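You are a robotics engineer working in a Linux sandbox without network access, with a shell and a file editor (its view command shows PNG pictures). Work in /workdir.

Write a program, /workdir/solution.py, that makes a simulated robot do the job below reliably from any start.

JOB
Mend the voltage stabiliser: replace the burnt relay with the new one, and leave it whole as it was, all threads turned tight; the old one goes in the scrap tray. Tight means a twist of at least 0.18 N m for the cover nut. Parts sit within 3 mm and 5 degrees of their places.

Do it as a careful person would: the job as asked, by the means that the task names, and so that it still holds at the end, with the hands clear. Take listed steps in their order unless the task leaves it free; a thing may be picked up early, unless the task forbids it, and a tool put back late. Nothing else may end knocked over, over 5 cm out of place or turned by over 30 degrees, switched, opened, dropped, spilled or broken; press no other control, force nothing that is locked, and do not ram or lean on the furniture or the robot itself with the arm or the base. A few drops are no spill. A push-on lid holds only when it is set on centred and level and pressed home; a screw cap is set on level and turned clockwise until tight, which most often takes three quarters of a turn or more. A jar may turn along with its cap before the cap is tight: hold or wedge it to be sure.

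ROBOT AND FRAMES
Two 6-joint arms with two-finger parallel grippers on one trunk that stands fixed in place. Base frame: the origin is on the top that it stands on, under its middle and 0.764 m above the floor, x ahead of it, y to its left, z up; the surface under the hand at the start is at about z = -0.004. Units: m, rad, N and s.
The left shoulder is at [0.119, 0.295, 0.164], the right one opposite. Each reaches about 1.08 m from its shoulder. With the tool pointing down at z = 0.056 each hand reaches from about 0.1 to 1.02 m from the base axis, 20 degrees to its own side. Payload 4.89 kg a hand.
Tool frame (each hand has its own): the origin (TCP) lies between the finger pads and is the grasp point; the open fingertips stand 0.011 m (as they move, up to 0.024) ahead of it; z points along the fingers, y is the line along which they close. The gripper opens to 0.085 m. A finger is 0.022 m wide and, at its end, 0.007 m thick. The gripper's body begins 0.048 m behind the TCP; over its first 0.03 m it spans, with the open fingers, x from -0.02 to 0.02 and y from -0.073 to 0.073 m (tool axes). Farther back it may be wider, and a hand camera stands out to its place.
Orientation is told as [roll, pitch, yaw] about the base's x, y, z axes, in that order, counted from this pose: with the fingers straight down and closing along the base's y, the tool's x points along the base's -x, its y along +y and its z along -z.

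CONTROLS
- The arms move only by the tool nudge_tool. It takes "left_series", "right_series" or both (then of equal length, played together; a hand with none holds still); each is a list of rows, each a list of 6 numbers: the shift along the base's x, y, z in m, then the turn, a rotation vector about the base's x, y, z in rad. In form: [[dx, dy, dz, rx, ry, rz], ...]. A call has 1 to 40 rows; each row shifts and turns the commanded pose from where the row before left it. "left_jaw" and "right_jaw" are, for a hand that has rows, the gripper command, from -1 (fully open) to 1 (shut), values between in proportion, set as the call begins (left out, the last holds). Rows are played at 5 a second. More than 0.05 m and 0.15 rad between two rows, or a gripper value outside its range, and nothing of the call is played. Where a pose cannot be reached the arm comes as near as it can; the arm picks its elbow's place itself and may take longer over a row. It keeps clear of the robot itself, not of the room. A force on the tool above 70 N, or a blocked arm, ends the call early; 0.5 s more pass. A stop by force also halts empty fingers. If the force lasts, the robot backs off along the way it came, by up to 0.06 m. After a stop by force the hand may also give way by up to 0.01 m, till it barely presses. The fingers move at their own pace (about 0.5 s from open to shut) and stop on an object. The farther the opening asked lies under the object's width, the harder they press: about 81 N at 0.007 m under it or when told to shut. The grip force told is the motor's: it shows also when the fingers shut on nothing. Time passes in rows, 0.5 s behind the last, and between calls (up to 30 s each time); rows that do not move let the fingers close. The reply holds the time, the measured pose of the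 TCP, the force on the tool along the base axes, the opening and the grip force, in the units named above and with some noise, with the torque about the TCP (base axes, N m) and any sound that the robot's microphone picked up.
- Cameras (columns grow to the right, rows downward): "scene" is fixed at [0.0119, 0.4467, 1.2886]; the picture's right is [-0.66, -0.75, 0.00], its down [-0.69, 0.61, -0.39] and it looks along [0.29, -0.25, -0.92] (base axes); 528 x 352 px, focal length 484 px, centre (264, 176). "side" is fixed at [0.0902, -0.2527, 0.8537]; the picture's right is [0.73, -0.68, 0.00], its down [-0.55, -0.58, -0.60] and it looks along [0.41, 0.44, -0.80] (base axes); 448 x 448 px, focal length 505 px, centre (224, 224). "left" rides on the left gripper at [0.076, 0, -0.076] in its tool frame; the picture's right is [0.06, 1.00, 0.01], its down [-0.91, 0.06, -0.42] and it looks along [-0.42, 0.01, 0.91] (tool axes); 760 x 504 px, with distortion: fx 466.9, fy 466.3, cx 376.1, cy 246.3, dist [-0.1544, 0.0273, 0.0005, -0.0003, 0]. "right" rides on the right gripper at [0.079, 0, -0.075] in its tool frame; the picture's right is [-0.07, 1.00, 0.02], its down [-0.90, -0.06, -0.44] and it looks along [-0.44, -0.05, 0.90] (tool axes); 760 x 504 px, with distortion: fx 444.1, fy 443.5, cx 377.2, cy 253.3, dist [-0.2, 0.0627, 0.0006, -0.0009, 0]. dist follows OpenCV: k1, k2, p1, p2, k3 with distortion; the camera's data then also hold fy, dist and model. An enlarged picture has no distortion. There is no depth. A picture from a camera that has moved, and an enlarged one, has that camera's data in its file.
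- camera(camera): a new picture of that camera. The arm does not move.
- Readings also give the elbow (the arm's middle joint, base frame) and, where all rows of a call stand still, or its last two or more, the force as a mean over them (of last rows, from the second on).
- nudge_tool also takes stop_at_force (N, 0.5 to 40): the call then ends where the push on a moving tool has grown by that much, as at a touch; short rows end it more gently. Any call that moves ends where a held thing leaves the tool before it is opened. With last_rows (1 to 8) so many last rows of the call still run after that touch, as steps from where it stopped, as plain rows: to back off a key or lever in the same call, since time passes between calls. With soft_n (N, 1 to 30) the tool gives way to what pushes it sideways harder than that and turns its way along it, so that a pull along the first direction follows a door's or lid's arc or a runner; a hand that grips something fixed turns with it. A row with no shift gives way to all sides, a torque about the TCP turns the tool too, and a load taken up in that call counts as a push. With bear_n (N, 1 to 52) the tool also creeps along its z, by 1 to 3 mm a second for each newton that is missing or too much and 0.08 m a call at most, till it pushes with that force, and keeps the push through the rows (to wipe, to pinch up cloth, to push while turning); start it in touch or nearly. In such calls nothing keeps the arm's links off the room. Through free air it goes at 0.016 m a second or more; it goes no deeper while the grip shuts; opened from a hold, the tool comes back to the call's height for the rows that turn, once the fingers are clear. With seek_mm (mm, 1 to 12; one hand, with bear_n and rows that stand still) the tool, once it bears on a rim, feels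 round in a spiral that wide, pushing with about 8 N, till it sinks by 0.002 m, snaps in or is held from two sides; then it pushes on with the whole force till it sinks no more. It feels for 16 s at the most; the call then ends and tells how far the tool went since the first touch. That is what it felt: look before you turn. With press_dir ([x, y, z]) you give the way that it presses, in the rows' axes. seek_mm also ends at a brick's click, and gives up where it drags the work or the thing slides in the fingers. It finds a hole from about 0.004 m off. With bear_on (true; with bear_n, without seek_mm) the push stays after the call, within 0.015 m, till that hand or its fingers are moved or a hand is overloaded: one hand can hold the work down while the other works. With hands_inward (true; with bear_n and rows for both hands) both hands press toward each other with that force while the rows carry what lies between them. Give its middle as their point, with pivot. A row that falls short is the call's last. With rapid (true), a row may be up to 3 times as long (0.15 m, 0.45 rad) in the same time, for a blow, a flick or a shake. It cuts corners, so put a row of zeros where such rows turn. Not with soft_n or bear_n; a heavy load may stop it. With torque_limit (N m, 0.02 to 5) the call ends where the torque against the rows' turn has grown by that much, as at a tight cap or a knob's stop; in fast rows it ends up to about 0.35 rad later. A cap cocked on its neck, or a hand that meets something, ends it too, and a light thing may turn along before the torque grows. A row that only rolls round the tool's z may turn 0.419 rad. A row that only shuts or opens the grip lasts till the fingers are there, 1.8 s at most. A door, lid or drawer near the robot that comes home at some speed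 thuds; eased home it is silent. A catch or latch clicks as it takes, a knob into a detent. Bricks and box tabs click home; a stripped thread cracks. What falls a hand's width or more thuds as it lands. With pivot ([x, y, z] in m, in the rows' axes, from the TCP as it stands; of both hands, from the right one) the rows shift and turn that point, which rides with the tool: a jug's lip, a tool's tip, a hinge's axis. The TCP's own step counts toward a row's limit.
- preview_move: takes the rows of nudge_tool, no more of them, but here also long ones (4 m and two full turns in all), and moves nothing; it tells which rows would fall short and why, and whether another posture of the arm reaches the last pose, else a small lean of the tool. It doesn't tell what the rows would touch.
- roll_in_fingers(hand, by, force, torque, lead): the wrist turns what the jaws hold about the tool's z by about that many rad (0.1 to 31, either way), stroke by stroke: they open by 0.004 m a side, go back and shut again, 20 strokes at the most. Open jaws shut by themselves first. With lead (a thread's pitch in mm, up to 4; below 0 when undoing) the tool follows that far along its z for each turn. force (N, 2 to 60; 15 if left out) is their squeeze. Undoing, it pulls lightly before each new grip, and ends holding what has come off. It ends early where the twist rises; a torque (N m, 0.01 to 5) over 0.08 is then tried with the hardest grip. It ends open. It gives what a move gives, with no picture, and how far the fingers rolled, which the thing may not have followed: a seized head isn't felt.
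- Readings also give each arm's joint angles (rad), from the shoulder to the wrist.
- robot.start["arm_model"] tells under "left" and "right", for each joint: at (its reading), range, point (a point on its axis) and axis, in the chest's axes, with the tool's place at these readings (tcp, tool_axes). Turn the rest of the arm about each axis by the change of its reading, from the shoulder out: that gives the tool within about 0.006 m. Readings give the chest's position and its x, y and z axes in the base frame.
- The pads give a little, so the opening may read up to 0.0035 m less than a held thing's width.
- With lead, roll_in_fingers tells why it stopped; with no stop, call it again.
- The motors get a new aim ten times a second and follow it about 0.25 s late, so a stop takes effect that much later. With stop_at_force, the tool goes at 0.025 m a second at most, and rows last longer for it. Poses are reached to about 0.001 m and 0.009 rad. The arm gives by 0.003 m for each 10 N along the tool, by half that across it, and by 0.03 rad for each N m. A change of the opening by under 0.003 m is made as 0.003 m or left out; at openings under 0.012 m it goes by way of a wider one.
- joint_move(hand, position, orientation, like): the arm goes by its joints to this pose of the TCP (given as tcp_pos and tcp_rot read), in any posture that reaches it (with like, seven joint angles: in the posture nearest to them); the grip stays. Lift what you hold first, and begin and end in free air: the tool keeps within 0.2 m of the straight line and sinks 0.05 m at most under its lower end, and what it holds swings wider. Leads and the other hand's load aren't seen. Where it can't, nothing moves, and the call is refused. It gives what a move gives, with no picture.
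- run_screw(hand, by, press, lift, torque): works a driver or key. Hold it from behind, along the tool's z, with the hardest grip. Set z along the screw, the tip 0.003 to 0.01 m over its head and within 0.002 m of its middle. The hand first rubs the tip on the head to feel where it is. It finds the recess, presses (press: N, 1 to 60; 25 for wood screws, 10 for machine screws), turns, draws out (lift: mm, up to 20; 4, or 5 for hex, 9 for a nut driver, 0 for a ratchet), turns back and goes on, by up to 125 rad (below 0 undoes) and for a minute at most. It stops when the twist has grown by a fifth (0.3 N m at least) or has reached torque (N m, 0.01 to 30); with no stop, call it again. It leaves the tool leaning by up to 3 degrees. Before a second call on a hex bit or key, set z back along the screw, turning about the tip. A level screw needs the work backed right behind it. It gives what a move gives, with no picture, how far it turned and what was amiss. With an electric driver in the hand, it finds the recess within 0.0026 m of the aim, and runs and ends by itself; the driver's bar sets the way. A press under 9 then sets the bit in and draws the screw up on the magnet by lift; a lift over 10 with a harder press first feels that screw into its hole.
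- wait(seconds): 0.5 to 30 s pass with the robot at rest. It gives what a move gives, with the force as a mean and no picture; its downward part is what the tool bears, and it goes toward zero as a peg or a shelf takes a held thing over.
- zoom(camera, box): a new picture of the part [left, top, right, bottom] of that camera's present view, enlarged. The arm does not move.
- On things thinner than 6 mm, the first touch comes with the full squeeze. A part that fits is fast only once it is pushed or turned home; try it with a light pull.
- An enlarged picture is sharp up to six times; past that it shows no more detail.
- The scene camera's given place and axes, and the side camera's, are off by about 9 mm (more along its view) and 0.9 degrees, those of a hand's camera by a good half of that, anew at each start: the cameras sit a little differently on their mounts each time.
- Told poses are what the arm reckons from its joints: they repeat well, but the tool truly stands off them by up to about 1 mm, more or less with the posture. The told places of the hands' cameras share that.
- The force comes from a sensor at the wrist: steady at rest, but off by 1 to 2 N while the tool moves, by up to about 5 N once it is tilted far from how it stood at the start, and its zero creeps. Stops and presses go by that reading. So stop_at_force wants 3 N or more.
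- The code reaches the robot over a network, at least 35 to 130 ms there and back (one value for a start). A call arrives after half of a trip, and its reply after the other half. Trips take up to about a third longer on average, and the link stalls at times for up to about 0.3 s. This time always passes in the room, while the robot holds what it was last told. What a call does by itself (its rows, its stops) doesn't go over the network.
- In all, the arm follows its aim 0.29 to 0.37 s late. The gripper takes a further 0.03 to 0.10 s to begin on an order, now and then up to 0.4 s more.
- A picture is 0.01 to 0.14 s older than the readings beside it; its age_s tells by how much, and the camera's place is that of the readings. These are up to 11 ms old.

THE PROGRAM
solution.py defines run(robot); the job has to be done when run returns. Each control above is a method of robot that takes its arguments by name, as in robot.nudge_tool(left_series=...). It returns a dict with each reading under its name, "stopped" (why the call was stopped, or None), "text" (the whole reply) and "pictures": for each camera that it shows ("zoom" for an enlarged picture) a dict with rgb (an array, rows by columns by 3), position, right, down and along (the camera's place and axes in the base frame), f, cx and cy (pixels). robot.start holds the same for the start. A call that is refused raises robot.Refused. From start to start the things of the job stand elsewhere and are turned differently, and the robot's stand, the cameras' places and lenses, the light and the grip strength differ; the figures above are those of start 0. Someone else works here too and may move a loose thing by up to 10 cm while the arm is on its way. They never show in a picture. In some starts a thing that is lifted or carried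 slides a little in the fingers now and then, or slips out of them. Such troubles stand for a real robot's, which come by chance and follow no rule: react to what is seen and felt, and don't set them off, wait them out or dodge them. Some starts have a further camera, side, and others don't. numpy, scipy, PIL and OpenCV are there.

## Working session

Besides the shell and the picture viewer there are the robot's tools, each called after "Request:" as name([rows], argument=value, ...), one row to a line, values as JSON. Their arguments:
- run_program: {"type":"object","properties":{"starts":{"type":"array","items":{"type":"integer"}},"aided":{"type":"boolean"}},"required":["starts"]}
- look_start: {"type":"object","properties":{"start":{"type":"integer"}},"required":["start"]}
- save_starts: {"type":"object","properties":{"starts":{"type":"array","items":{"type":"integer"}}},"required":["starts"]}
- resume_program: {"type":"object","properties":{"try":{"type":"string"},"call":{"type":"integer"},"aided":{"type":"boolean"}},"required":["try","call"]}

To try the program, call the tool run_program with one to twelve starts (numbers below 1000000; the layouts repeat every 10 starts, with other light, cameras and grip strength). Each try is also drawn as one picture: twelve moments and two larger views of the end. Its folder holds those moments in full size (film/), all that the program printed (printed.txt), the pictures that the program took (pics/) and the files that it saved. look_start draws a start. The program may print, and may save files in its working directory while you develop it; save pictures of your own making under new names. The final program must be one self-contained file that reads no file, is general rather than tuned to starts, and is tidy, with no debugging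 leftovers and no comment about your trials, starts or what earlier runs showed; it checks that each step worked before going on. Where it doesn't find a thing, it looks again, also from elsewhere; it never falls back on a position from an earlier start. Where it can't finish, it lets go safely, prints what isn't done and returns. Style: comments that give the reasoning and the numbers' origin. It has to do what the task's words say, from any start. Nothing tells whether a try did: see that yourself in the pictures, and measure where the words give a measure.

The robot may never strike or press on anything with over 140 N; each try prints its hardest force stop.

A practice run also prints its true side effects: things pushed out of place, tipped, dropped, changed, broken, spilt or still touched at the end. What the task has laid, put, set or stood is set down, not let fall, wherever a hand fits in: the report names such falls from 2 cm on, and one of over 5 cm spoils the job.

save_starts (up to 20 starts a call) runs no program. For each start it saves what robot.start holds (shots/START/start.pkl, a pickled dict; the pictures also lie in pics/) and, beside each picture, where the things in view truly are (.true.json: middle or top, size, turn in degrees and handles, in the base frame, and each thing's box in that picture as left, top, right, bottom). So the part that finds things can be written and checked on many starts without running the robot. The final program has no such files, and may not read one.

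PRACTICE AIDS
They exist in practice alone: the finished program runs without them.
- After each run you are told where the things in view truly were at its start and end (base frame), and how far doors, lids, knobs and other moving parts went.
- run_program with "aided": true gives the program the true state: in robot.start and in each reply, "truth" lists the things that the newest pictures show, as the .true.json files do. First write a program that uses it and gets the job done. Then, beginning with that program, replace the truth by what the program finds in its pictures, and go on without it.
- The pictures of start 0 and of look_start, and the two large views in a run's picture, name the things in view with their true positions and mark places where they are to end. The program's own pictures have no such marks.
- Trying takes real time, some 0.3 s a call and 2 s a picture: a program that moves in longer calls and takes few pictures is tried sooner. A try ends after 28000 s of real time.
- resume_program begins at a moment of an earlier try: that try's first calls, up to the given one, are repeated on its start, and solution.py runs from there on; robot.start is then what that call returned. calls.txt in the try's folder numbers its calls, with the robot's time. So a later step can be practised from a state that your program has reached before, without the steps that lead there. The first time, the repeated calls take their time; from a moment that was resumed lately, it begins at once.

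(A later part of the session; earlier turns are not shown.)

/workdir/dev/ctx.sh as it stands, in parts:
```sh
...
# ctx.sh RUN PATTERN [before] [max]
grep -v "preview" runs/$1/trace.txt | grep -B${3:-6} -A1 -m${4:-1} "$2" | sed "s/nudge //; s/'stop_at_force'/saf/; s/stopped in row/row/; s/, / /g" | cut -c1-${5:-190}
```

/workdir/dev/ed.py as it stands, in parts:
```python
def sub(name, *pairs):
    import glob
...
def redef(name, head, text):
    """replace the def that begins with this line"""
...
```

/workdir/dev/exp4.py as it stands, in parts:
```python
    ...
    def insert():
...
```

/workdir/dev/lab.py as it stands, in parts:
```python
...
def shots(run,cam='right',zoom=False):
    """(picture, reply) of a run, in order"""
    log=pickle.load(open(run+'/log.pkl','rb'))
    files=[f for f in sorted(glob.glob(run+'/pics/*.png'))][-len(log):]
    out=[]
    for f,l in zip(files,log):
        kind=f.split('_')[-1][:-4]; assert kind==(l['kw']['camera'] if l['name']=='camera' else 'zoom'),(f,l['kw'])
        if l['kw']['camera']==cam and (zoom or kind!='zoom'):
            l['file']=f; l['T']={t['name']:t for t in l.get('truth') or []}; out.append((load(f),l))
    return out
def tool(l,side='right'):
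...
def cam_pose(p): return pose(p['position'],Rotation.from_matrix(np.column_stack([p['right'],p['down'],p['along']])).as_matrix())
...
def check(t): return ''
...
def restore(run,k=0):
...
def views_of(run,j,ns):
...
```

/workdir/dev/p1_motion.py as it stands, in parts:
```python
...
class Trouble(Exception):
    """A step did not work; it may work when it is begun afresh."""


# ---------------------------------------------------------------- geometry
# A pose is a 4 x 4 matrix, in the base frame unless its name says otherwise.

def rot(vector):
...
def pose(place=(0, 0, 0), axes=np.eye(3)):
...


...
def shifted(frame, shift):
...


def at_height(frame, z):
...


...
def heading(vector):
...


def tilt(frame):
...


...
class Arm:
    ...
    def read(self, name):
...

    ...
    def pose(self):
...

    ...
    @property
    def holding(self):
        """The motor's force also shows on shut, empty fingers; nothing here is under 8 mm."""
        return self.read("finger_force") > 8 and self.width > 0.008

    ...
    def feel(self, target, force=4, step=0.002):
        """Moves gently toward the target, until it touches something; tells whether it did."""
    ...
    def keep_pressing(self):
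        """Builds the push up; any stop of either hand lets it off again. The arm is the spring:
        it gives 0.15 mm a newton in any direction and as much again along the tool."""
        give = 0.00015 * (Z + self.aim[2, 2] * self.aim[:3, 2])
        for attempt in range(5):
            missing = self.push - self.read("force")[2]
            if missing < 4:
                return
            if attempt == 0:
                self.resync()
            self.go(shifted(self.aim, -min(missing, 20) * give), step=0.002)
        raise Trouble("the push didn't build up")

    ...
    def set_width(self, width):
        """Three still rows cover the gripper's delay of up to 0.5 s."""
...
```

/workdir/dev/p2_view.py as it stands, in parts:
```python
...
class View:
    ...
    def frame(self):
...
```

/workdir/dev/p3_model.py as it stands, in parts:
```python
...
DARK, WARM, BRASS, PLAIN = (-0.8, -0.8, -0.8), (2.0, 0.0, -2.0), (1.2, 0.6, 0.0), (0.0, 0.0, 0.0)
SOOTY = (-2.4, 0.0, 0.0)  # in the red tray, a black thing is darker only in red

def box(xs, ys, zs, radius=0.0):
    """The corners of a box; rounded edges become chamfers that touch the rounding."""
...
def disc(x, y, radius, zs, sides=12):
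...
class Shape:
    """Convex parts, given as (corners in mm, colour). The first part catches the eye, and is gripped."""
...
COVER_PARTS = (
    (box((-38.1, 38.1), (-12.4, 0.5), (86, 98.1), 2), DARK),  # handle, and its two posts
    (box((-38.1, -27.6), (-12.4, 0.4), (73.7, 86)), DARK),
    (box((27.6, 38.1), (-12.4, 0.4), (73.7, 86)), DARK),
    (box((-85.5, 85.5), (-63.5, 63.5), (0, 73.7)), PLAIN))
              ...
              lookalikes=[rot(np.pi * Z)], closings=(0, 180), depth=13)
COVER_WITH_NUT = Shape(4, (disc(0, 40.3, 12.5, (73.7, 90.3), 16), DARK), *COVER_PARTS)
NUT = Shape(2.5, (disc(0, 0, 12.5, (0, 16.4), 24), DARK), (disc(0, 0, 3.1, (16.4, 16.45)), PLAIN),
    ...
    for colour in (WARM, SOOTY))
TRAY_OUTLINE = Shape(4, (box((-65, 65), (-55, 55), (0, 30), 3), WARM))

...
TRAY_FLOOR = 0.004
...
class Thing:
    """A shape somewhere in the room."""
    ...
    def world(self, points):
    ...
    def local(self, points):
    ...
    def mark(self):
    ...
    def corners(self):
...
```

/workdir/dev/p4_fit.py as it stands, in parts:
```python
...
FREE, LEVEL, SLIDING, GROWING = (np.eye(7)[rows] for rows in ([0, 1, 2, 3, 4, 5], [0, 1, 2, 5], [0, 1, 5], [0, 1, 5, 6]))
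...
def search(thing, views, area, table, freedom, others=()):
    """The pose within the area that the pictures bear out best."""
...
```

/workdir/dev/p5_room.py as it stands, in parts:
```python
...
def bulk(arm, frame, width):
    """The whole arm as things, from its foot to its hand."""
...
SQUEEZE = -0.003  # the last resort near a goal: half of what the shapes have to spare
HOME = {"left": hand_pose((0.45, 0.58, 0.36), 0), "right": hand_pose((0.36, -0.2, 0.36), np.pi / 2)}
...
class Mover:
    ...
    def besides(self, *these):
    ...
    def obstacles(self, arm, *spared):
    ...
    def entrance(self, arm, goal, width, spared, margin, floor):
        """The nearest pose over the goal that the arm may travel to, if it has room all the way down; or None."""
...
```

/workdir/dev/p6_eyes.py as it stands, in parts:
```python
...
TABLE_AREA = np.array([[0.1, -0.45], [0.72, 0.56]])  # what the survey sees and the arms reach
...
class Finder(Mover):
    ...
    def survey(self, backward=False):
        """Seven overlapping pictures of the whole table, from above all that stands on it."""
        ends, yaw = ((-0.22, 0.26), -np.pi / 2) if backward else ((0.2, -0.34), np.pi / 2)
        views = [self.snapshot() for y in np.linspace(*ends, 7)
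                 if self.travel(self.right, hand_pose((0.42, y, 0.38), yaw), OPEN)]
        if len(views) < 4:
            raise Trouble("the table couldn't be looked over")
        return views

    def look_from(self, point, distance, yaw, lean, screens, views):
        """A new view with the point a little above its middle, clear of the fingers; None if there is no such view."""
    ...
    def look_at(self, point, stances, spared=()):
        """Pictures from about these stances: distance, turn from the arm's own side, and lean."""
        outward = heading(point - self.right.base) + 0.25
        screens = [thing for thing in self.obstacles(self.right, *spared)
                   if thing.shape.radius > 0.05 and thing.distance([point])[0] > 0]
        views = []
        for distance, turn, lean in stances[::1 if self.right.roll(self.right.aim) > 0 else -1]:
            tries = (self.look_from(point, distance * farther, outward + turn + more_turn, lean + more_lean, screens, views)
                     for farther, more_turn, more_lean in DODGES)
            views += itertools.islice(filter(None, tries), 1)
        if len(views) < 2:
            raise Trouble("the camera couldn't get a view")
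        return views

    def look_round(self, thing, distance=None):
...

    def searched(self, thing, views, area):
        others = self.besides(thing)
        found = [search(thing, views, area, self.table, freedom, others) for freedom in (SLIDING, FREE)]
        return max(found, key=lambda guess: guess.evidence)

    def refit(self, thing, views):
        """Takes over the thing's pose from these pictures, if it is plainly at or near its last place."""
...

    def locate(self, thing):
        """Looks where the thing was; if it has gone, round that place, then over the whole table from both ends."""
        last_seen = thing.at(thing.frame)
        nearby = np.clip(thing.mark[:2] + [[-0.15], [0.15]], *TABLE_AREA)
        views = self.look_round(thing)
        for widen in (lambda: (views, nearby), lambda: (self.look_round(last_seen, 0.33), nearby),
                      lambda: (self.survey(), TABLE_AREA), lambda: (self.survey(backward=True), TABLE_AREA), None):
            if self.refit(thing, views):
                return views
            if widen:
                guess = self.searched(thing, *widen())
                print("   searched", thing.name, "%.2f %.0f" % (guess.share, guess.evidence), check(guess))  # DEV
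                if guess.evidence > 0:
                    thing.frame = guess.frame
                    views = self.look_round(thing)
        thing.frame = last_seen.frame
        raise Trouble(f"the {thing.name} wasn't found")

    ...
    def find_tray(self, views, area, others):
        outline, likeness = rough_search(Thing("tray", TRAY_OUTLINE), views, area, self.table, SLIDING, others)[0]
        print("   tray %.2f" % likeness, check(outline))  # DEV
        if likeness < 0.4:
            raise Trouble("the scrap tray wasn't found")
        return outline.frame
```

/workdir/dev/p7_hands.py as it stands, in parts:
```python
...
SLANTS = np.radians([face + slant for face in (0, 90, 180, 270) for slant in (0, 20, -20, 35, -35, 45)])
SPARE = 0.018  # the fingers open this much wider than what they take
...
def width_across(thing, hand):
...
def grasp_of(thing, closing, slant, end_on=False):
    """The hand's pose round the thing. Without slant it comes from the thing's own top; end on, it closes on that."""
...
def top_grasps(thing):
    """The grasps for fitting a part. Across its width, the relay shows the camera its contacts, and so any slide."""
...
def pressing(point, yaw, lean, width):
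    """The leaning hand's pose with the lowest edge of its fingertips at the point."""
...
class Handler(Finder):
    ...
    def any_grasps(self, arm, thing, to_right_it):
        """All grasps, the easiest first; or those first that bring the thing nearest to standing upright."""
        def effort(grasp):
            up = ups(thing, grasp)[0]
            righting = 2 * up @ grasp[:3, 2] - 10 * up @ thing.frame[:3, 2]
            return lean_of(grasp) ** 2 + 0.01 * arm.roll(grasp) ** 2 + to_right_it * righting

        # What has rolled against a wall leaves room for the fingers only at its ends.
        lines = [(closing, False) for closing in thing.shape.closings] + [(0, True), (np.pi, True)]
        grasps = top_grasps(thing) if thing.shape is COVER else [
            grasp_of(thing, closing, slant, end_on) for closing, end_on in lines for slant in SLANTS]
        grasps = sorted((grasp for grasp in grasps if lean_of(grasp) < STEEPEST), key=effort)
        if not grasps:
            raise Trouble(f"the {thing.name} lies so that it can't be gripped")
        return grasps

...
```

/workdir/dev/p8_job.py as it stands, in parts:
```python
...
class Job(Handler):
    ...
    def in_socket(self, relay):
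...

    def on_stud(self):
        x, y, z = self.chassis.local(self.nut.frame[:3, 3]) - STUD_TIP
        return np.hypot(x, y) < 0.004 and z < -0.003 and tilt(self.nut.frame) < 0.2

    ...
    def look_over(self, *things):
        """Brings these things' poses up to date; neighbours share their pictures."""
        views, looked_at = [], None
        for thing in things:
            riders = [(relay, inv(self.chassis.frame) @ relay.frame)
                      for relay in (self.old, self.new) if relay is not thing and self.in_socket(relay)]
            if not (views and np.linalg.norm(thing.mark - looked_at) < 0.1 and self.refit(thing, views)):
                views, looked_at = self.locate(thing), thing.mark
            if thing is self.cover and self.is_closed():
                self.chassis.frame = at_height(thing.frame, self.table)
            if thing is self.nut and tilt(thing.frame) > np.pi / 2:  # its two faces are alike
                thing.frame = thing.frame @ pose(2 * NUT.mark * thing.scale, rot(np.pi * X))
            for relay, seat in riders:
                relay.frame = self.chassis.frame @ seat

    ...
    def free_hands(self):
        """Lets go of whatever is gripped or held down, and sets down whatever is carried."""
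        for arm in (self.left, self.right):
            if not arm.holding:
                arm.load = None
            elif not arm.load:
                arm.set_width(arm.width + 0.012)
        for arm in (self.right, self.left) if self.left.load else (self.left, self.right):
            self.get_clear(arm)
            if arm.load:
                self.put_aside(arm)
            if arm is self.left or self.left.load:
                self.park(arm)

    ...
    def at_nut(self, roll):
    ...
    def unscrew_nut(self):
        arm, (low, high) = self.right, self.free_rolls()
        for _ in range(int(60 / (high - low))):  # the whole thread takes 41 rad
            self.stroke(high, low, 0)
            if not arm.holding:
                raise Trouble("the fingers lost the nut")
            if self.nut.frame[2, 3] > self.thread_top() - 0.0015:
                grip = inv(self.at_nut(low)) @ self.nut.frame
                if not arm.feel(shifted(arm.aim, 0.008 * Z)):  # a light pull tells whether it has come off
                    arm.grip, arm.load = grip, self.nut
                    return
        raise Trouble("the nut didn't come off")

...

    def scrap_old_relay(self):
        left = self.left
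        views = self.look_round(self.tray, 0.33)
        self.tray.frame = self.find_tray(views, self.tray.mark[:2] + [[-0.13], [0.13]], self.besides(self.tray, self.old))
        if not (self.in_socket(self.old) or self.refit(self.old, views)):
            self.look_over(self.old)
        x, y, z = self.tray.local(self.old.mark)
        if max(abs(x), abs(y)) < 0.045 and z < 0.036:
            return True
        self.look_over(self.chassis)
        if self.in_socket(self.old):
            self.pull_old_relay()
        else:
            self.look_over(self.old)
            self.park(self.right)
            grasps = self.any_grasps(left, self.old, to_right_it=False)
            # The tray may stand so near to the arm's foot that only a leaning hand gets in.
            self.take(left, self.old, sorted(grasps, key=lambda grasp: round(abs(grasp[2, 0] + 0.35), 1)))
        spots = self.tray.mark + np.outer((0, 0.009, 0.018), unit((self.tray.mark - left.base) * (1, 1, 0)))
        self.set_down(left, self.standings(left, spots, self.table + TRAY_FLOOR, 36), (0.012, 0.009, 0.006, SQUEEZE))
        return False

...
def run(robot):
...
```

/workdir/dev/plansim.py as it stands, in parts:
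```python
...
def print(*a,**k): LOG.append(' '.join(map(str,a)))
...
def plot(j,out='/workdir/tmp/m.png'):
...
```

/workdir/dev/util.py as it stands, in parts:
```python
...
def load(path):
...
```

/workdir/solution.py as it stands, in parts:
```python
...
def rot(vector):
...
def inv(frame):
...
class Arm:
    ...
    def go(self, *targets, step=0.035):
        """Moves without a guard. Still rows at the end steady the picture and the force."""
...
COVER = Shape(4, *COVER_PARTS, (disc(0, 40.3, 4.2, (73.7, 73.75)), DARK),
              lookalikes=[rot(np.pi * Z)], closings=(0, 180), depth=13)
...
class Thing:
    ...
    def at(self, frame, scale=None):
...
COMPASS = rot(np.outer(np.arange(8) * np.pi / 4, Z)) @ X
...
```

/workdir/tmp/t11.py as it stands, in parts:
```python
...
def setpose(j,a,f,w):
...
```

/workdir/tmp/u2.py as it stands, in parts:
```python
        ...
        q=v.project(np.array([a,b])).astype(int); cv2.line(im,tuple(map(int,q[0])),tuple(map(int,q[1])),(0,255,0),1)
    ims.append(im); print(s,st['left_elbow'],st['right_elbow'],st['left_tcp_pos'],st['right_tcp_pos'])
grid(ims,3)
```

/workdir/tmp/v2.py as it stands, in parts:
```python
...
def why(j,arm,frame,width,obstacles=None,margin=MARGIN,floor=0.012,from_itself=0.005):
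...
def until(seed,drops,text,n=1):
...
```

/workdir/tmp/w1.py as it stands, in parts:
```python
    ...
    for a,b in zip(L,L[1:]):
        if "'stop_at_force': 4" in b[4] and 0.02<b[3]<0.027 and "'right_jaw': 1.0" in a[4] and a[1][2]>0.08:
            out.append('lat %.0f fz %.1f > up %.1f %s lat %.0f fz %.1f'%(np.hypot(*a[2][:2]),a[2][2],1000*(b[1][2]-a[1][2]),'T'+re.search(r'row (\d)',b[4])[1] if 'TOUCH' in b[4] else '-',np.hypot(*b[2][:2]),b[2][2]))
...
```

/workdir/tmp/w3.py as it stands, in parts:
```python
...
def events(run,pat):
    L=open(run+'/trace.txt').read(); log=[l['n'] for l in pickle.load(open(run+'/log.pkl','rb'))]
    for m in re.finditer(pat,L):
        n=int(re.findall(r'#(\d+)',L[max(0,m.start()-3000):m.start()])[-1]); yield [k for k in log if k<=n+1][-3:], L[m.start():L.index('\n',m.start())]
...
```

```bash
cd /workdir && cat > tmp/e1.py <<'E'
import sys; sys.path.insert(0,'dev')
from ed import *
p='/workdir/dev/p3_model.py'; s=open(p).read(); a=s.index('COVER_WITH_NUT ='); b=s.index('TRAY_OUTLINE =')
s=s[:a]+'''COVER_WITH_NUT = Shape(4, (disc(0, 40.3, 12.5, (77.9, 90.2), 16), DARK), *COVER_PARTS)
NUT = Shape(
    2.5,
    (disc(0, 0, 12.5, (4.2, 16.4), 24), DARK),  # knurl
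    (disc(0, 0, 6.7, (0, 4.2), 16), PLAIN),  # collar
    (disc(0, 0, 3.1, (16.4, 16.45)), PLAIN),  # the hole's two ends
    (disc(0, 0, 3.1, (-0.05, 0)), PLAIN),
    rests=[(0, 0, 0), (0, 1, 0), (2, 0, 0)], lookalikes=[*rot(np.pi / 2 * COMPASS), rot(np.pi * X)],
    closings=range(0, 360, 30), depth=7.3)
NEW_RELAY, OLD_RELAY, SCRAPPED_RELAY = (
    Shape(2.5, (box((-13.3, 13.3), (-16.3, 16.3), (11.5, 43.4), 1.5), body),
          (box((-10.2, 10.2), (-13.2, 13.2), (0, 11.5)), plug),
          *[(box(xs, (y - 2.05, y + 2.05), (2.6, 9.8)), BRASS) for xs in ((-10.8, -10.7), (10.7, 10.8)) for y in (-7.7, 0, 7.7)],
          rests=[(0, 0, 0), (0, 1, 0), (1, 0, 0), (2, 0, 0)], lookalikes=Rotation.create_group("O").as_matrix(),
          closings=(0, 90, 180, 270), depth=9.5)
    for body, plug in ((WARM, DARK), (DARK, DARK), (UNRED, UNRED)))
'''+s[b:]
s=s.replace('SOOTY = (-2.4, 0.0, 0.0)  # in the red tray, a black thing is darker only in red','UNRED = (-2.5, 2.0, 0.0)  # in the dark red tray, a black thing is hardly darker, but it is less red')
open(p,'w').write(s)
sub('p8','''            if thing is self.nut and tilt(thing.frame) > np.pi / 2:  # its two faces are alike
                thing.frame = thing.frame @ pose(2 * NUT.mark * thing.scale, rot(np.pi * X))
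''','')
E
python tmp/e1.py
cat >> dev/lab.py <<'E'
import re
def events(run,pat,k=3):
    L=open(run+'/trace.txt').read(); log=[l['n'] for l in pickle.load(open(run+'/log.pkl','rb'))]
    for m in re.finditer(pat,L):
        n=int(re.findall(r'#(\d+)',L[max(0,m.start()-3000):m.start()])[-1]); yield [i for i in log if i<=n+1][-k:], L[m.start():L.index('\n',m.start())]
def centre(t): return t.world((t.shape.corners.min(0)+t.shape.corners.max(0))/2)
def calib(run):
    class J: pass
    j=J(); L=open(run+'/trace.txt').read(); g=np.array(re.findall(r'calibration \[(.*?)\]',L)[-1].split(),float)/1000
    j.correction=pose(g[:3],rot(g[3:6])); j.table=g[6]; j.scale=float(re.findall(r'box \S+ (\S+)',L)[-1])
    n=pickle.load(open(run+'/log.pkl','rb')); f=sorted(glob.glob(run+'/pics/*.png'),key=lambda f:int(os.path.basename(f).split('_')[0]))[-len(n)]
    m=re.search(r'#%d t\d+ nudge r (\[.*?\]) (\[.*?\])'%(n[0]['n']-1),L); j.mount=inv(tool({'right_tcp_pos':eval(m[1]),'right_tcp_rot':eval(m[2])}))@cam_pose(load(f))@j.correction
    return j
E
cat > tmp/w5.py <<'E'
exec(open('/workdir/dev/lab.py').read())
from multiprocessing import Pool
def one(run):
    j=calib(run); out=run[5:]
    for ns,line in list(events(run,'tray 0'))[2:5]:
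        W,T=views_of(run,j,ns); c=np.array(re.search(r'@\[(.*?)\]',line)[1].split(),float)/1000
        tr=T.get('burnt relay'); inside=tr and np.linalg.norm(np.array(tr['centre'])-c)<0.05; out+=' | %s'%('IN ' if inside else 'out')
        for S in (SCRAPPED_RELAY,):
            g=search(Thing('r',S,None,j.scale),W,c[:2]+[[-0.05],[0.05]],j.table+TRAY_FLOOR,SLIDING)
            out+=' %.2f %.0f'%(g.share,g.evidence)+(' e%.0f'%(1000*np.linalg.norm(centre(g)-tr['centre'])) if inside else ' d%.0f'%(1000*np.linalg.norm((g.mark-c)[:2])))
    return out
with Pool(2) as p:
    for o in p.imap(one,sorted(glob.glob('runs/02[3-6]_*'))): print(o,flush=True)
E
OMP_NUM_THREADS=1 python tmp/w5.py
```

```text
023_start20 | out 0.13 -42 d74 | IN  0.34 12 e1
023_start21 | out 0.12 -52 d82 | IN  0.48 52 e2
023_start22 | out 0.07 -61 d89 | IN  0.47 46 e1
023_start23 | out 0.13 -67 d88 | out 0.17 -60 d69 | IN  0.56 97 e1
023_start24 | out 0.10 -88 d69 | IN  0.48 66 e1
023_start25 | out 0.09 -64 d82 | IN  0.38 27 e2
023_start26 | out 0.15 -45 d82 | IN  0.53 62 e1
023_start27 | out 0.14 -45 d73 | IN  0.64 92 e1
023_start28 | out 0.10 -64 d80 | IN  0.48 51 e1
023_start29 | out 0.12 -59 d87 | IN  0.49 70 e2
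024_start23
024_start30 | out 0.10 -56 d70 | IN  0.55 69 e1
024_start31 | out 0.11 -62 d80 | IN  0.51 64 e1
024_start32 | out 0.10 -47 d49 | IN  0.46 43 e1
024_start33
024_start34 | out 0.04 -67 d66 | IN  0.48 75 e1
024_start35
024_start36 | out 0.08 -61 d78 | IN  0.54 66 e2
024_start37 | out 0.15 -40 d71 | IN  0.50 53 e0
024_start39 | out 0.08 -69 d36 | IN  0.47 53 e1
025_start23 | out 0.09 -63 d72 | IN  0.53 94 e0
025_start33 | out 0.09 -81 d73 | IN  0.44 53 e0
025_start35 | out 0.09 -76 d75 | IN  0.16 -50 e77
025_start37 | out 0.15 -40 d70 | IN  0.54 65 e1
026_start10 | out 0.12 -41 d68 | out 0.13 -40 d70 | IN  0.48 85 e1
026_start11 | out 0.05 -81 d90 | out 0.05 -85 d81 | out 0.04 -80 d84
026_start13
026_start14 | out 0.03 -84 d16 | out 0.05 -80 d66 | out 0.41 51 d8
026_start16 | out 0.11 -54 d81 | out 0.09 -61 d87 | out 0.09 -62 d86
026_start18 | out 0.12 -55 d75 | IN  0.38 34 e1 | IN  0.37 29 e1
```

```bash
cd /workdir && sed -i 's/for S in (SCRAPPED_RELAY,):/for S,F in ((SCRAPPED_RELAY,SLIDING),(SCRAPPED_RELAY,FREE)):/; s/\[\[-0.05\],\[0.05\]\],j.table+TRAY_FLOOR,SLIDING/[[-0.036],[0.036]],j.table+TRAY_FLOOR,F/' tmp/w5.py && OMP_NUM_THREADS=1 python tmp/w5.py | cut -c5-
```

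```text
start20 | out 0.04 -67 d57 0.11 -52 d71 | IN  0.34 12 e1 0.35 12 e1
start21 | out 0.02 -80 d59 0.12 -53 d13 | IN  0.49 53 e2 0.51 59 e2
start22 | out 0.01 -79 d49 0.08 -55 d57 | IN  0.47 46 e1 0.48 48 e1
start23 | out 0.11 -58 d61 0.30 1 d63 | out 0.09 -64 d61 0.24 -23 d44 | IN  0.56 97 e1 0.06 -65 e95
start24 | out 0.02 -74 d52 0.29 -3 d60 | IN  0.48 66 e1 0.24 -19 e63
start25 | out 0.02 -84 d53 0.25 -16 d62 | IN  0.38 27 e2 0.41 33 e2
start26 | out 0.03 -75 d43 0.13 -60 d5 | IN  0.53 62 e0 0.57 73 e1
start27 | out 0.14 -44 d74 0.15 -46 d60 | IN  0.64 91 e1 0.65 95 e1
start28 | out 0.03 -77 d41 0.13 -55 d12 | IN  0.46 47 e1 0.48 51 e2
start29 | out 0.02 -90 d50 0.11 -50 d46 | IN  0.49 70 e2 0.51 71 e1
start23
start30 | out 0.02 -73 d55 0.13 -51 d62 | IN  0.56 70 e1 0.54 66 e1
start31 | out 0.03 -85 d44 0.05 -82 d9 | IN  0.52 66 e1 0.54 76 e1
start32 | out 0.02 -75 d56 0.06 -72 d29 | IN  0.47 43 e1 0.55 63 e2
start33
start34 | out 0.05 -66 d25 0.25 -14 d59 | IN  0.46 66 e0 0.01 -26 e132
start35
start36 | out 0.03 -77 d53 0.11 -68 d38 | IN  0.53 63 e2 0.55 69 e1
start37 | out 0.15 -42 d70 0.14 -45 d58 | IN  0.51 56 e0 0.59 78 e2
start39 | out 0.02 -74 d51 0.09 -52 d49 | IN  0.46 52 e1 0.46 50 e2
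start23 | out 0.16 -63 d59 0.23 -18 d57 | IN  0.53 93 e0 0.25 -15 e52
start33 | out 0.11 -84 d60 0.22 -28 d41 | IN  0.44 51 e0 0.02 -76 e97
start35 | out 0.09 -62 d35 0.21 -29 d44 | IN  0.46 53 e1 0.15 -38 e65
start37 | out 0.15 -41 d70 0.14 -44 d57 | IN  0.53 63 e1 0.59 78 e2
start10 | out 0.03 -64 d54 0.03 -74 d12 | out 0.03 -71 d45 0.06 -65 d17 | IN  0.48 86 e1 0.49 95 e1
start11 | out 0.03 -84 d55 0.12 -62 d56 | out 0.02 -88 d46 0.12 -59 d57 | out 0.03 -84 d61 0.13 -58 d56
start13
start14 | out 0.01 -89 d42 0.21 -27 d50 | out 0.06 -98 d51 0.13 -52 d54 | out 0.42 51 d8 0.15 -47 d45
start16 | out 0.03 -84 d43 0.13 -61 d15 | out 0.03 -81 d41 0.13 -57 d5 | out 0.03 -77 d45 0.12 -57 d8
start18 | out 0.03 -73 d45 0.12 -49 d40 | IN  0.19 -32 e6 0.37 14 e2 | IN  0.37 29 e1 0.38 20 e2
```

```bash
cd /workdir && cat > tmp/e1.py <<'E'
import sys; sys.path.insert(0,'dev')
from ed import *
sub('p1','''    """A step did not work; it may work when it is begun afresh."""
''','''    """A step did not work; it may work when it is begun afresh."""


class NotSeen(Trouble):
    """The camera didn't show what was looked for."""
''','for attempt in range(5):','for attempt in range(9):')
redef('p1','def holding','''
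    def gripping(self):
        """The motor's force also shows on shut, empty fingers."""
        return self.read("finger_force") > 8 and self.width > 0.002

    @property
    def holding(self):
        """Whether it grips a part that can be carried: all are over 8 mm wide, but the bare stud is 5."""
        return self.gripping and self.width > 0.008
''')
sub('p6','''raise Trouble("the camera couldn't get a view")''','''raise NotSeen("the camera couldn't get a view")''',
'''raise Trouble("the table couldn't be looked over")''','''raise NotSeen("the table couldn't be looked over")''',
'''raise Trouble("the scrap tray wasn't found")''','''raise NotSeen("the scrap tray wasn't found")''')
redef('p6','def searched','''
    def likeliest(self, thing, views, area):
        """The thing's likeliest pose within the area, be it on the table or on something else."""
        guesses = [search(thing, views, area, self.table, freedom, self.besides(thing)) for freedom in (SLIDING, FREE) if views]
        best = max(guesses, key=lambda guess: guess.evidence, default=None)
        print("   searched", thing.name, best and "%.2f %.0f %s" % (best.share, best.evidence, check(best)))  # DEV
        if best is None or best.evidence <= 0:
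            raise NotSeen(f"nothing there looks like the {thing.name}")
        return best.frame
''')
redef('p6','def locate','''
    def locate(self, thing):
        """Looks where the thing was; if it has gone, round that place, then over the whole table from both ends."""
        last_seen, views = thing.frame, []
        nearby = np.clip(thing.mark[:2] + [[-0.15], [0.15]], *TABLE_AREA)
        for guess in (lambda: last_seen,
                      lambda: self.likeliest(thing, views, nearby),
                      lambda: self.likeliest(thing, self.look_round(thing, 0.33), nearby),
                      lambda: self.likeliest(thing, self.survey(), TABLE_AREA),
                      lambda: self.likeliest(thing, self.survey(backward=True), TABLE_AREA)):
            with contextlib.suppress(NotSeen):
                candidate = thing.at(guess())
                views = self.look_round(candidate)
                if self.refit(thing, views):
                    return views
        raise NotSeen(f"the {thing.name} wasn't found")
'''.replace('''                candidate = thing.at(guess())
                views = self.look_round(candidate)
''','''                thing.frame = guess()
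                views = self.look_round(thing)
''').replace('''                    return views
''','''                    return views
            thing.frame = last_seen
'''))
sub('p8','''            if not arm.holding:
                arm.load = None
            elif not arm.load:
                arm.set_width(arm.width + 0.012)
''','''            if not arm.holding:
                arm.load = None
            if arm.gripping and not arm.load:
                arm.set_width(arm.width + 0.012)
''','''                grip = inv(self.at_nut(low)) @ self.nut.frame
                if not arm.feel(shifted(arm.aim, 0.008 * Z)):  # a light pull tells whether it has come off
                    arm.grip, arm.load = grip, self.nut
                    return
''','''                # A light pull tells whether it has come off: on its thread it doesn't rise at all.
                grip, start = inv(self.at_nut(low)) @ self.nut.frame, arm.pose[2, 3]
                arm.feel(shifted(arm.aim, 0.008 * Z))
                if arm.pose[2, 3] - start > 0.002:
                    arm.grip, arm.load = grip, self.nut
                    arm.go(at_height(arm.aim, start + 0.012), step=0.002)  # it may still rub on the stud's tip
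                    return
''','''        if not (self.in_socket(self.old) or self.refit(self.old, views)):
            self.look_over(self.old)
        x, y, z = self.tray.local(self.old.mark)
        if max(abs(x), abs(y)) < 0.045 and z < 0.036:
            return True
''','''        if not (self.in_socket(self.old) or self.refit(self.old, views) or self.has_fallen_in(views)):
            self.look_over(self.old)
        if self.in_tray(self.old):
            return True
''','''    def scrap_old_relay(self):
''','''    def has_fallen_in(self, views):
        """Looks for the burnt relay anywhere in the tray."""
        relay, area = Thing("relay", SCRAPPED_RELAY, None, self.old.scale), self.tray.mark[:2] + [[-0.036], [0.036]]
        for freedom in (SLIDING, FREE):
            found = search(relay, views, area, self.table + TRAY_FLOOR, freedom)
            print("   in tray %.2f %.0f" % (found.share, found.evidence))  # DEV
            if found.evidence > 5 and self.in_tray(found):
                self.old.frame = found.frame
                return True
        return False

    def scrap_old_relay(self):
''','''    def on_stud(self):
''','''    def in_tray(self, relay):
        x, y, z = self.tray.local(relay.mark)
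        return max(abs(x), abs(y)) < 0.05 and z < 0.036  # upright on the floor, its middle is 31 mm high

    def on_stud(self):
''')
E
python tmp/e1.py && grep -n "searched" dev/p*.py | cut -c1-100; cat > tmp/v3.py <<'E'
exec(open('/workdir/tmp/v2.py').read())
ims=[]
for seed in (304,313,319,325,333,344,386,394,396):
    P=lambda *a:None
    j=until(seed,2,'no room'); a=j.right; t=j.cover; P=builtins.print
    for g in top_grasps(t):
        w=width_across(t,g)+SPARE
        for h in np.arange(0,.3,.015):
            f=shifted(g,h*Z); y=why(j,a,f,w,j.obstacles(a,t),SQUEEZE,0.001)
            if y: P(seed,'down',round(h,3),y); break
            y=why(j,a,f,w)
            if h>.025 and not y: P(seed,'entrance ok',h); break
        else: P(seed,'no entrance',why(j,a,shifted(g,0.06*Z),w))
    ims.append(cv2.resize(plot(j,None),None,fx=.5,fy=.5,interpolation=cv2.INTER_AREA))
ims.append(ims[0]); cv2.imwrite('tmp/m.png',np.vstack([np.hstack(ims[i:i+5]) for i in (0,5)]))
E
time OMP_NUM_THREADS=1 timeout 500 python tmp/v3.py
```

```text
dev/p6_eyes.py:72:        print("   searched", thing.name, best and "%.2f %.0f %s" % (best.share, be
304 down 0.0 ['hand0-arm -0.030', 'hand0-arm -0.037', 'arm5-arm -0.013']
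304 down 0.0 ['hand0-arm -0.004', 'arm5-arm -0.013']
313 down 0.0 ['cant r0.600 roll2.93 span0.516']
313 down 0.0 ['hand0-arm -0.007', 'arm5-arm -0.005']
319 no entrance ['arm4-post 0.014']
319 no entrance ['arm4-post 0.014']
325 down 0.0 ['hand0-arm -0.051', 'hand0-arm -0.050', 'arm5-arm -0.037']
325 down 0.0 ['hand0-arm -0.028', 'hand0-arm -0.016', 'arm5-arm -0.037']
333 down 0.0 ['hand0-arm -0.048', 'hand0-arm -0.035']
333 no entrance ['hand0-arm 0.008', 'hand0-arm 0.004']
344 down 0.0 ['cant r0.694 roll-3.04 span0.609']
344 down 0.0 ['hand0-arm -0.043', 'hand0-arm -0.054', 'arm5-arm -0.051']
386 down 0.0 ['arm4-post -0.020', 'arm5-post -0.006']
386 down 0.0 ['arm4-post -0.020', 'arm5-post -0.006']
394 down 0.0 ['cant r0.645 roll-3.10 span0.561']
394 down 0.0 ['hand0-arm -0.029', 'hand0-arm -0.042', 'arm5-arm -0.048']
396 down 0.0 ['fence']
396 down 0.0 ['fence']
real	1m12.092s
user	1m11.958s
sys	0m0.118s
```

View /workdir/tmp/m.png

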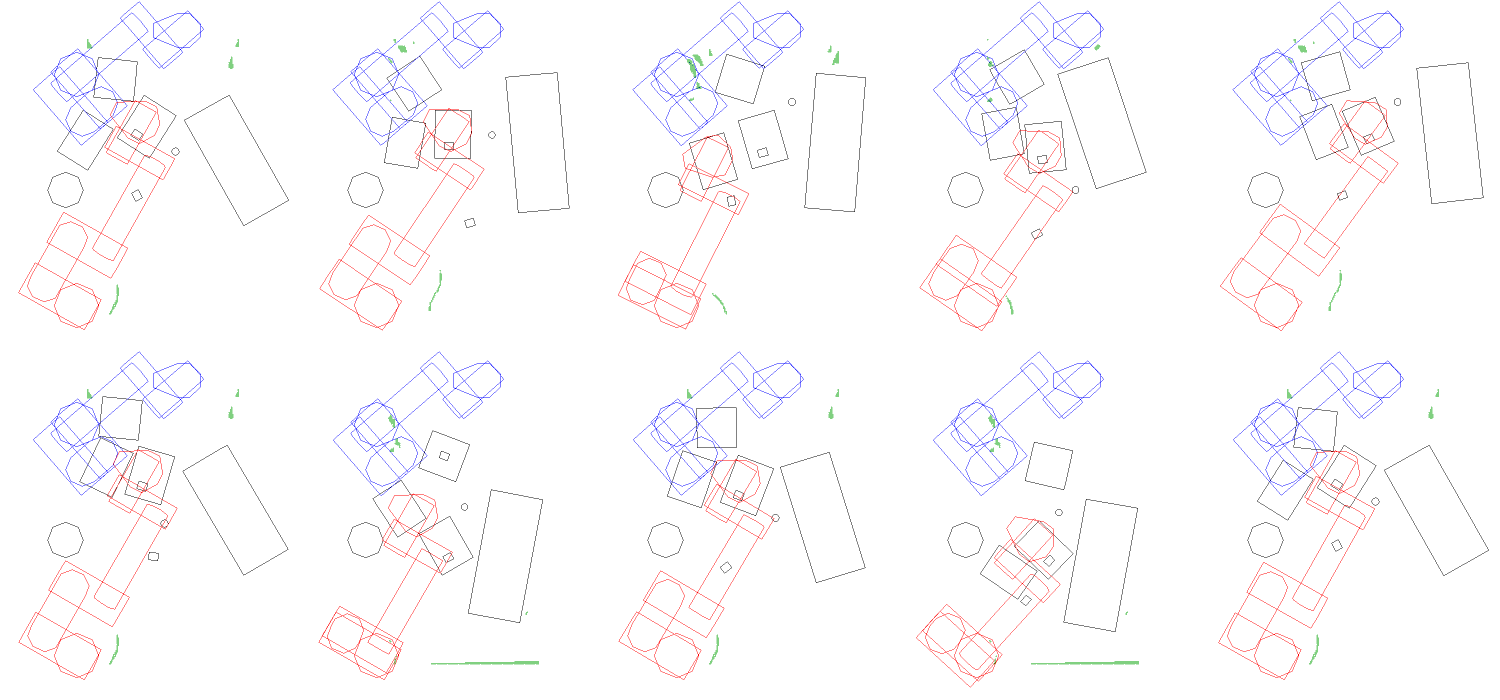

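```bash
cd /workdir && for r in 024_start37 025_start37 024_start30 023_start26; do echo $r; grep -v preview runs/$r/trace.txt | sed -n '/done: take the cover off/,/done: put the burnt/p' | grep -B4 -A4 "'left_jaw': 1.0" | sed "s/nudge //; s/'stop_at_force'/saf/; s/stopped in row/row/; s/, / /g" | cut -c1-190; done
```

```text
024_start37
#253 t471 l [0.4502 0.5801 0.3595] [-0.003 0.0 -0.002] F [-0.2 0.0 0.2] T [0.0 -0.03 -0.01] w 0.0 71.1   OTHER [-3.2 -10.4 30.0]
#254 t472 l [0.4501 0.58 0.3597] [-0.003 0.0 -0.004] F [-0.1 0.0 0.2] T [-0.01 0.0 0.0] w 0.0492 0.2 {'left_jaw': -0.166}  OTHER [-3.3 -11.2 30.5]
#255 t478 l [0.4103 0.0441 0.2098] [0.0 -0.368 -1.653] F [-0.3 0.2 -0.1] T [-0.02 -0.05 0.01] w 0.0492 0.0   OTHER [-3.3 -11.6 31.0]
#256 t485 l [0.4106 0.044 0.0592] [0.0 -0.368 -1.653] F [0.2 0.3 -0.1] T [-0.03 0.01 -0.01] w 0.0492 0.0 {saf: 6}  OTHER [-3.4 -11.5 29.9]
#257 t486 l [0.4104 0.0442 0.0595] [0.0 -0.368 -1.653] F [-0.9 1.3 0.4] T [0.05 0.03 0.0] w 0.0317 93.5 {'left_jaw': 1.0}  OTHER [-3.5 -11.6 29.7]
#258 t492 l [0.4102 0.0449 0.0882] [0.002 -0.368 -1.653] F [-0.1 0.0 -0.7] T [0.0 -0.03 -0.02] w 0.0317 93.6  heard: pop OTHER [-3.3 -2.8 29.8]
#259 t495 r [0.4056 -0.0228 0.082] [-0.002 -0.52 1.492] F [-1.2 -0.7 -1.5] T [0.22 -0.11 -0.01] w 0.0492 0.0   
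#260 t497 l [0.4101 0.0445 0.1181] [0.0 -0.368 -1.653] F [0.2 -0.2 -0.1] T [0.05 0.0 -0.03] w 0.0317 93.7   
#262 t501 l [0.372 0.3587 0.0745] [0.0 -0.366 -1.48] F [0.0 0.2 0.5] T [0.02 -0.02 -0.01] w 0.0317 93.9   
025_start37
#226 t427 l [0.4496 0.5802 0.3595] [0.002 0.004 -0.002] F [-0.2 0.0 0.0] T [0.01 -0.04 0.01] w 0.0 74.1   
#227 t429 l [0.4496 0.5802 0.3595] [0.0 0.004 -0.002] F [-0.4 0.1 0.1] T [0.0 -0.07 0.01] w 0.0497 0.3 {'left_jaw': -0.166}  
#228 t434 l [0.412 0.0442 0.2098] [0.002 -0.372 -1.651] F [-0.7 0.0 0.4] T [0.02 -0.12 0.03] w 0.0497 0.0   
#229 t441 l [0.4119 0.0438 0.06] [0.002 -0.37 -1.649] F [-0.2 -0.1 0.2] T [0.04 -0.06 0.01] w 0.0497 0.1 {saf: 6}  
#230 t443 l [0.4114 0.044 0.0601] [-0.004 -0.37 -1.649] F [-3.4 0.1 0.9] T [-0.02 0.02 -0.01] w 0.0317 93.1 {'left_jaw': 1.0}  
#231 t444 r [0.4089 0.0044 0.0422] [0.002 -0.527 1.497] F [-2.9 -3.1 14.4] T [0.07 -0.18 -0.2] w 0.0497 3.8   
#232 t446 r [0.4093 0.0045 0.0421] [0.005 -0.527 1.496] F [-5.2 -9.1 27.0] T [-0.02 0.38 0.17] w 0.0499 7.7   
#233 t448 r [0.4094 0.0046 0.0421] [0.005 -0.525 1.498] F [-3.0 -11.8 28.7] T [-0.05 0.41 0.25] w 0.0499 7.1   
#234 t454 l [0.4123 0.0434 0.0888] [0.0 -0.37 -1.651] F [-0.2 0.0 -0.2] T [0.01 -0.05 0.0] w 0.0317 92.7  heard: pop OTHER [-2.6 -3.4 27.2]
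024_start30
#250 t466 l [0.4508 0.5805 0.3589] [0.002 0.0 0.002] F [0.4 0.0 -0.2] T [0.01 0.06 0.0] w 0.0 68.2   OTHER [-3.4 -9.8 31.0]
#251 t467 l [0.4506 0.5804 0.3592] [0.002 0.0 0.002] F [0.6 0.1 -0.3] T [0.0 0.09 -0.01] w 0.0512 0.1 {'left_jaw': -0.194}  OTHER [-3.4 -10.8 31.2]
#252 t472 l [0.3856 0.1165 0.1925] [-0.002 -0.366 -1.932] F [-0.2 -1.3 -0.6] T [0.16 0.01 0.01] w 0.0512 0.2   OTHER [-3.5 -10.9 31.1]
#253 t478 l [0.3856 0.1162 0.0571] [-0.002 -0.366 -1.932] F [0.3 -1.5 -0.1] T [0.22 0.06 -0.01] w 0.0512 0.1 {saf: 6}  OTHER [-3.1 -9.3 30.7]
#254 t480 l [0.3854 0.1164 0.0574] [-0.002 -0.366 -1.932] F [0.1 -1.2 -0.1] T [0.2 0.05 -0.01] w 0.0328 85.1 {'left_jaw': 1.0}  OTHER [-3.3 -10.8 30.7]
#255 t486 l [0.3856 0.1159 0.0858] [-0.002 -0.368 -1.932] F [0.3 -1.6 -1.4] T [0.16 0.08 -0.03] w 0.0328 84.6  heard: pop OTHER [-3.8 -5.5 29.5]
#256 t488 r [0.3601 0.051 0.0792] [0.004 -0.52 1.211] F [2.0 0.0 -0.4] T [-0.02 0.22 0.16] w 0.0512 0.1   
#257 t490 l [0.3864 0.1159 0.1159] [-0.002 -0.368 -1.931] F [0.0 -1.9 -1.0] T [0.24 0.05 -0.03] w 0.0328 84.8   
#259 t493 l [0.364 0.3529 0.0694] [-0.002 -0.367 -1.587] F [-0.2 -1.7 -0.5] T [0.25 -0.02 0.03] w 0.0328 84.8   
023_start26
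#351 t691 l [0.4502 0.5809 0.3595] [-0.002 -0.002 0.002] F [-0.1 -0.2 0.3] T [0.02 -0.01 -0.01] w 0.0 72.9   OTHER [-0.7 -9.6 37.9]
#352 t693 l [0.4499 0.581 0.3597] [-0.002 -0.002 0.002] F [0.0 0.0 0.1] T [-0.01 0.0 -0.02] w 0.05 0.0 {'left_jaw': -0.171}  OTHER [-1.9 -13.1 42.1]
#353 t699 l [0.3177 -0.0392 0.2059] [0.0 -0.372 -1.098] F [0.9 -0.7 0.3] T [0.08 0.13 0.0] w 0.05 0.1   OTHER [-3.1 -8.3 35.2]
#354 t706 l [0.3184 -0.0395 0.0568] [0.0 -0.372 -1.096] F [0.7 -0.7 0.4] T [0.07 0.12 0.0] w 0.05 0.0 {saf: 6}  OTHER [-2.6 -8.5 35.8]
#355 t707 l [0.318 -0.0396 0.0571] [0.0 -0.372 -1.098] F [0.1 0.8 1.4] T [0.01 0.03 0.01] w 0.0319 91.8 {'left_jaw': 1.0}  OTHER [-1.9 -7.6 34.3]
#356 t713 l [0.3181 -0.0396 0.0851] [0.0 -0.372 -1.098] F [0.6 -0.4 -0.5] T [0.03 0.09 -0.01] w 0.0319 91.3  heard: pop OTHER [-2.5 -5.7 34.3]
#357 t716 r [0.3459 -0.0994 0.0774] [0.0 -0.548 1.948] F [-0.4 0.7 0.3] T [-0.1 -0.03 0.0] w 0.0496 0.0   
#358 t717 l [0.318 -0.0395 0.1154] [0.0 -0.372 -1.098] F [1.0 -1.0 -0.2] T [0.09 0.14 -0.02] w 0.0319 92.0   
#360 t722 l [0.3263 0.294 0.0871] [-0.002 -0.368 -1.62] F [0.7 -0.4 0.5] T [0.07 0.09 -0.02] w 0.0319 91.6   
```

```bash
cd /workdir && python - <<'E'
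import sys; sys.path.insert(0,'dev')
from ed import *
sub('p7','''        lines = [(closing, False) for closing in thing.shape.closings] + [(0, True), (np.pi, True)]
        grasps = top_grasps(thing) if thing.shape is COVER else [
            grasp_of(thing, closing, slant, end_on) for closing, end_on in lines for slant in SLANTS]
''','''        lines = [(closing, False) for closing in thing.shape.closings] + [(0, True), (np.pi, True)]
        lines, slants = (lines[:2], SLANTS[:3]) if thing.shape is COVER else (lines, SLANTS)
        grasps = [grasp_of(thing, closing, slant, end_on) for closing, end_on in lines for slant in slants]
''')
E
cat > tmp/v3.py <<'E'
exec(open('/workdir/tmp/v2.py').read())
J=[until(156,0,'no room'),restore('runs/026_start16',1)]
for j in J:
    self=j; left,right=j.left,j.right; setpose(j,left,HOME['left'],0)
    P('---')
    for turn,lean,(x,y,w) in itertools.product((0.2,-0.2,-0.4,-0.6,-0.8,-1.0),(0.52,0.65,0.8),((0.075,-0.0145,0.05),(0.075,-0.03,0),(0.072,-0.045,0))):
        g=pressing(self.chassis.world((x,y,0.0196)),heading(-self.chassis.frame[:,0])+turn,lean,w)
        y1=why(j,right,g,w,j.obstacles(right,j.chassis,j.old),0.002,0.001)
        if y1 or j.entrance(right,g,w,[j.chassis,j.old],0.002,0.001) is None:
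            if w and lean==0.52: P(turn,y1)
            continue
        setpose(j,right,g,w); gl=grasp_of(j.old,0,0.37); hl=bulk(left,gl,0.051)
        gap=min(p.gap(o) for p in hl[4:] for o in bulk(right,g,w))
        e=j.entrance(left,gl,0.051,[j.old],0.002,0.001) is not None
        P(turn,lean,(x,y,w),'gap to left %.3f'%gap,e,'old %.3f'%bulk(right,g,w)[-1].gap(j.old))
E
time OMP_NUM_THREADS=1 timeout 500 python tmp/v3.py | tail -n +9
```

```text
-0.2 ['hand0-leaflet -0.011']
-0.2 0.52 (0.072, -0.045, 0) gap to left -0.000 False old 0.002
-0.4 ['hand0-leaflet 0.002']
-0.4 0.52 (0.075, -0.03, 0) gap to left -0.002 False old -0.001
-0.4 0.52 (0.072, -0.045, 0) gap to left 0.001 False old 0.002
-0.4 0.65 (0.072, -0.045, 0) gap to left 0.003 True old 0.002
-0.6 0.52 (0.075, -0.0145, 0.05) gap to left -0.005 False old -0.002
-0.6 0.52 (0.075, -0.03, 0) gap to left -0.003 False old -0.001
-0.6 0.52 (0.072, -0.045, 0) gap to left 0.000 False old 0.003
-0.6 0.65 (0.075, -0.0145, 0.05) gap to left -0.004 False old -0.003
-0.6 0.65 (0.075, -0.03, 0) gap to left 0.005 True old -0.000
-0.6 0.65 (0.072, -0.045, 0) gap to left 0.003 True old 0.003
-0.6 0.8 (0.072, -0.045, 0) gap to left 0.004 True old 0.005
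-0.8 0.52 (0.075, -0.0145, 0.05) gap to left -0.009 False old -0.007
-0.8 0.52 (0.075, -0.03, 0) gap to left -0.007 False old 0.000
-0.8 0.52 (0.072, -0.045, 0) gap to left -0.001 False old 0.003
-0.8 0.65 (0.075, -0.0145, 0.05) gap to left -0.007 False old -0.004
-0.8 0.65 (0.075, -0.03, 0) gap to left -0.002 False old 0.000
-0.8 0.65 (0.072, -0.045, 0) gap to left 0.001 False old 0.003
-0.8 0.8 (0.075, -0.0145, 0.05) gap to left -0.006 False old -0.006
-0.8 0.8 (0.075, -0.03, 0) gap to left 0.005 True old 0.001
-0.8 0.8 (0.072, -0.045, 0) gap to left 0.004 True old 0.005
-1.0 0.52 (0.075, -0.0145, 0.05) gap to left -0.014 False old -0.010
-1.0 0.52 (0.075, -0.03, 0) gap to left -0.013 False old 0.000
-1.0 0.52 (0.072, -0.045, 0) gap to left -0.005 False old 0.002
-1.0 0.65 (0.075, -0.0145, 0.05) gap to left -0.012 False old -0.008
-1.0 0.65 (0.075, -0.03, 0) gap to left -0.007 False old 0.002
-1.0 0.65 (0.072, -0.045, 0) gap to left -0.001 False old 0.002
-1.0 0.8 (0.075, -0.0145, 0.05) gap to left -0.009 False old -0.006
---
0.2 ['hand0-leaflet -0.029']
-0.2 ['hand0-leaflet -0.007']
-0.2 0.52 (0.075, -0.03, 0) gap to left -0.000 False old 0.000
-0.2 0.52 (0.072, -0.045, 0) gap to left -0.000 False old 0.002
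-0.4 0.52 (0.075, -0.0145, 0.05) gap to left -0.004 False old 0.001
-0.4 0.52 (0.075, -0.03, 0) gap to left -0.002 False old -0.001
-0.4 0.52 (0.072, -0.045, 0) gap to left 0.001 False old 0.002
-0.4 0.65 (0.075, -0.03, 0) gap to left 0.004 True old -0.000
-0.4 0.65 (0.072, -0.045, 0) gap to left 0.003 True old 0.002
-0.4 0.8 (0.072, -0.045, 0) gap to left 0.006 True old 0.004
-0.6 0.52 (0.075, -0.0145, 0.05) gap to left -0.005 False old -0.002
-0.6 0.52 (0.075, -0.03, 0) gap to left -0.003 False old -0.001
-0.6 0.52 (0.072, -0.045, 0) gap to left 0.000 False old 0.003
-0.6 0.65 (0.075, -0.0145, 0.05) gap to left -0.004 False old -0.003
-0.6 0.65 (0.075, -0.03, 0) gap to left 0.005 True old -0.000
-0.6 0.65 (0.072, -0.045, 0) gap to left 0.003 True old 0.003
-0.6 0.8 (0.075, -0.0145, 0.05) gap to left -0.003 False old -0.003
-0.6 0.8 (0.075, -0.03, 0) gap to left 0.006 True old 0.001
-0.6 0.8 (0.072, -0.045, 0) gap to left 0.004 True old 0.005
-0.8 0.52 (0.075, -0.0145, 0.05) gap to left -0.009 False old -0.007
-0.8 0.52 (0.075, -0.03, 0) gap to left -0.007 False old 0.000
-0.8 0.52 (0.072, -0.045, 0) gap to left -0.001 False old 0.003
-0.8 0.65 (0.075, -0.0145, 0.05) gap to left -0.007 False old -0.005
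-0.8 0.65 (0.075, -0.03, 0) gap to left -0.002 False old 0.000
-0.8 0.65 (0.072, -0.045, 0) gap to left 0.001 False old 0.003
-0.8 0.8 (0.075, -0.0145, 0.05) gap to left -0.006 False old -0.006
-0.8 0.8 (0.075, -0.03, 0) gap to left 0.005 True old 0.001
-0.8 0.8 (0.072, -0.045, 0) gap to left 0.004 True old 0.005
-1.0 0.52 (0.075, -0.0145, 0.05) gap to left -0.014 False old -0.010
-1.0 0.52 (0.075, -0.03, 0) gap to left -0.013 False old 0.000
-1.0 0.52 (0.072, -0.045, 0) gap to left -0.005 False old 0.002
-1.0 0.65 (0.075, -0.0145, 0.05) gap to left -0.012 False old -0.008
-1.0 0.65 (0.075, -0.03, 0) gap to left -0.007 False old 0.002
-1.0 0.65 (0.072, -0.045, 0) gap to left -0.001 False old 0.003
-1.0 0.8 (0.075, -0.0145, 0.05) gap to left -0.009 False old -0.006
-1.0 0.8 (0.075, -0.03, 0) gap to left 0.000 False old 0.003
real	0m14.927s
user	0m14.881s
sys	0m0.040s
```

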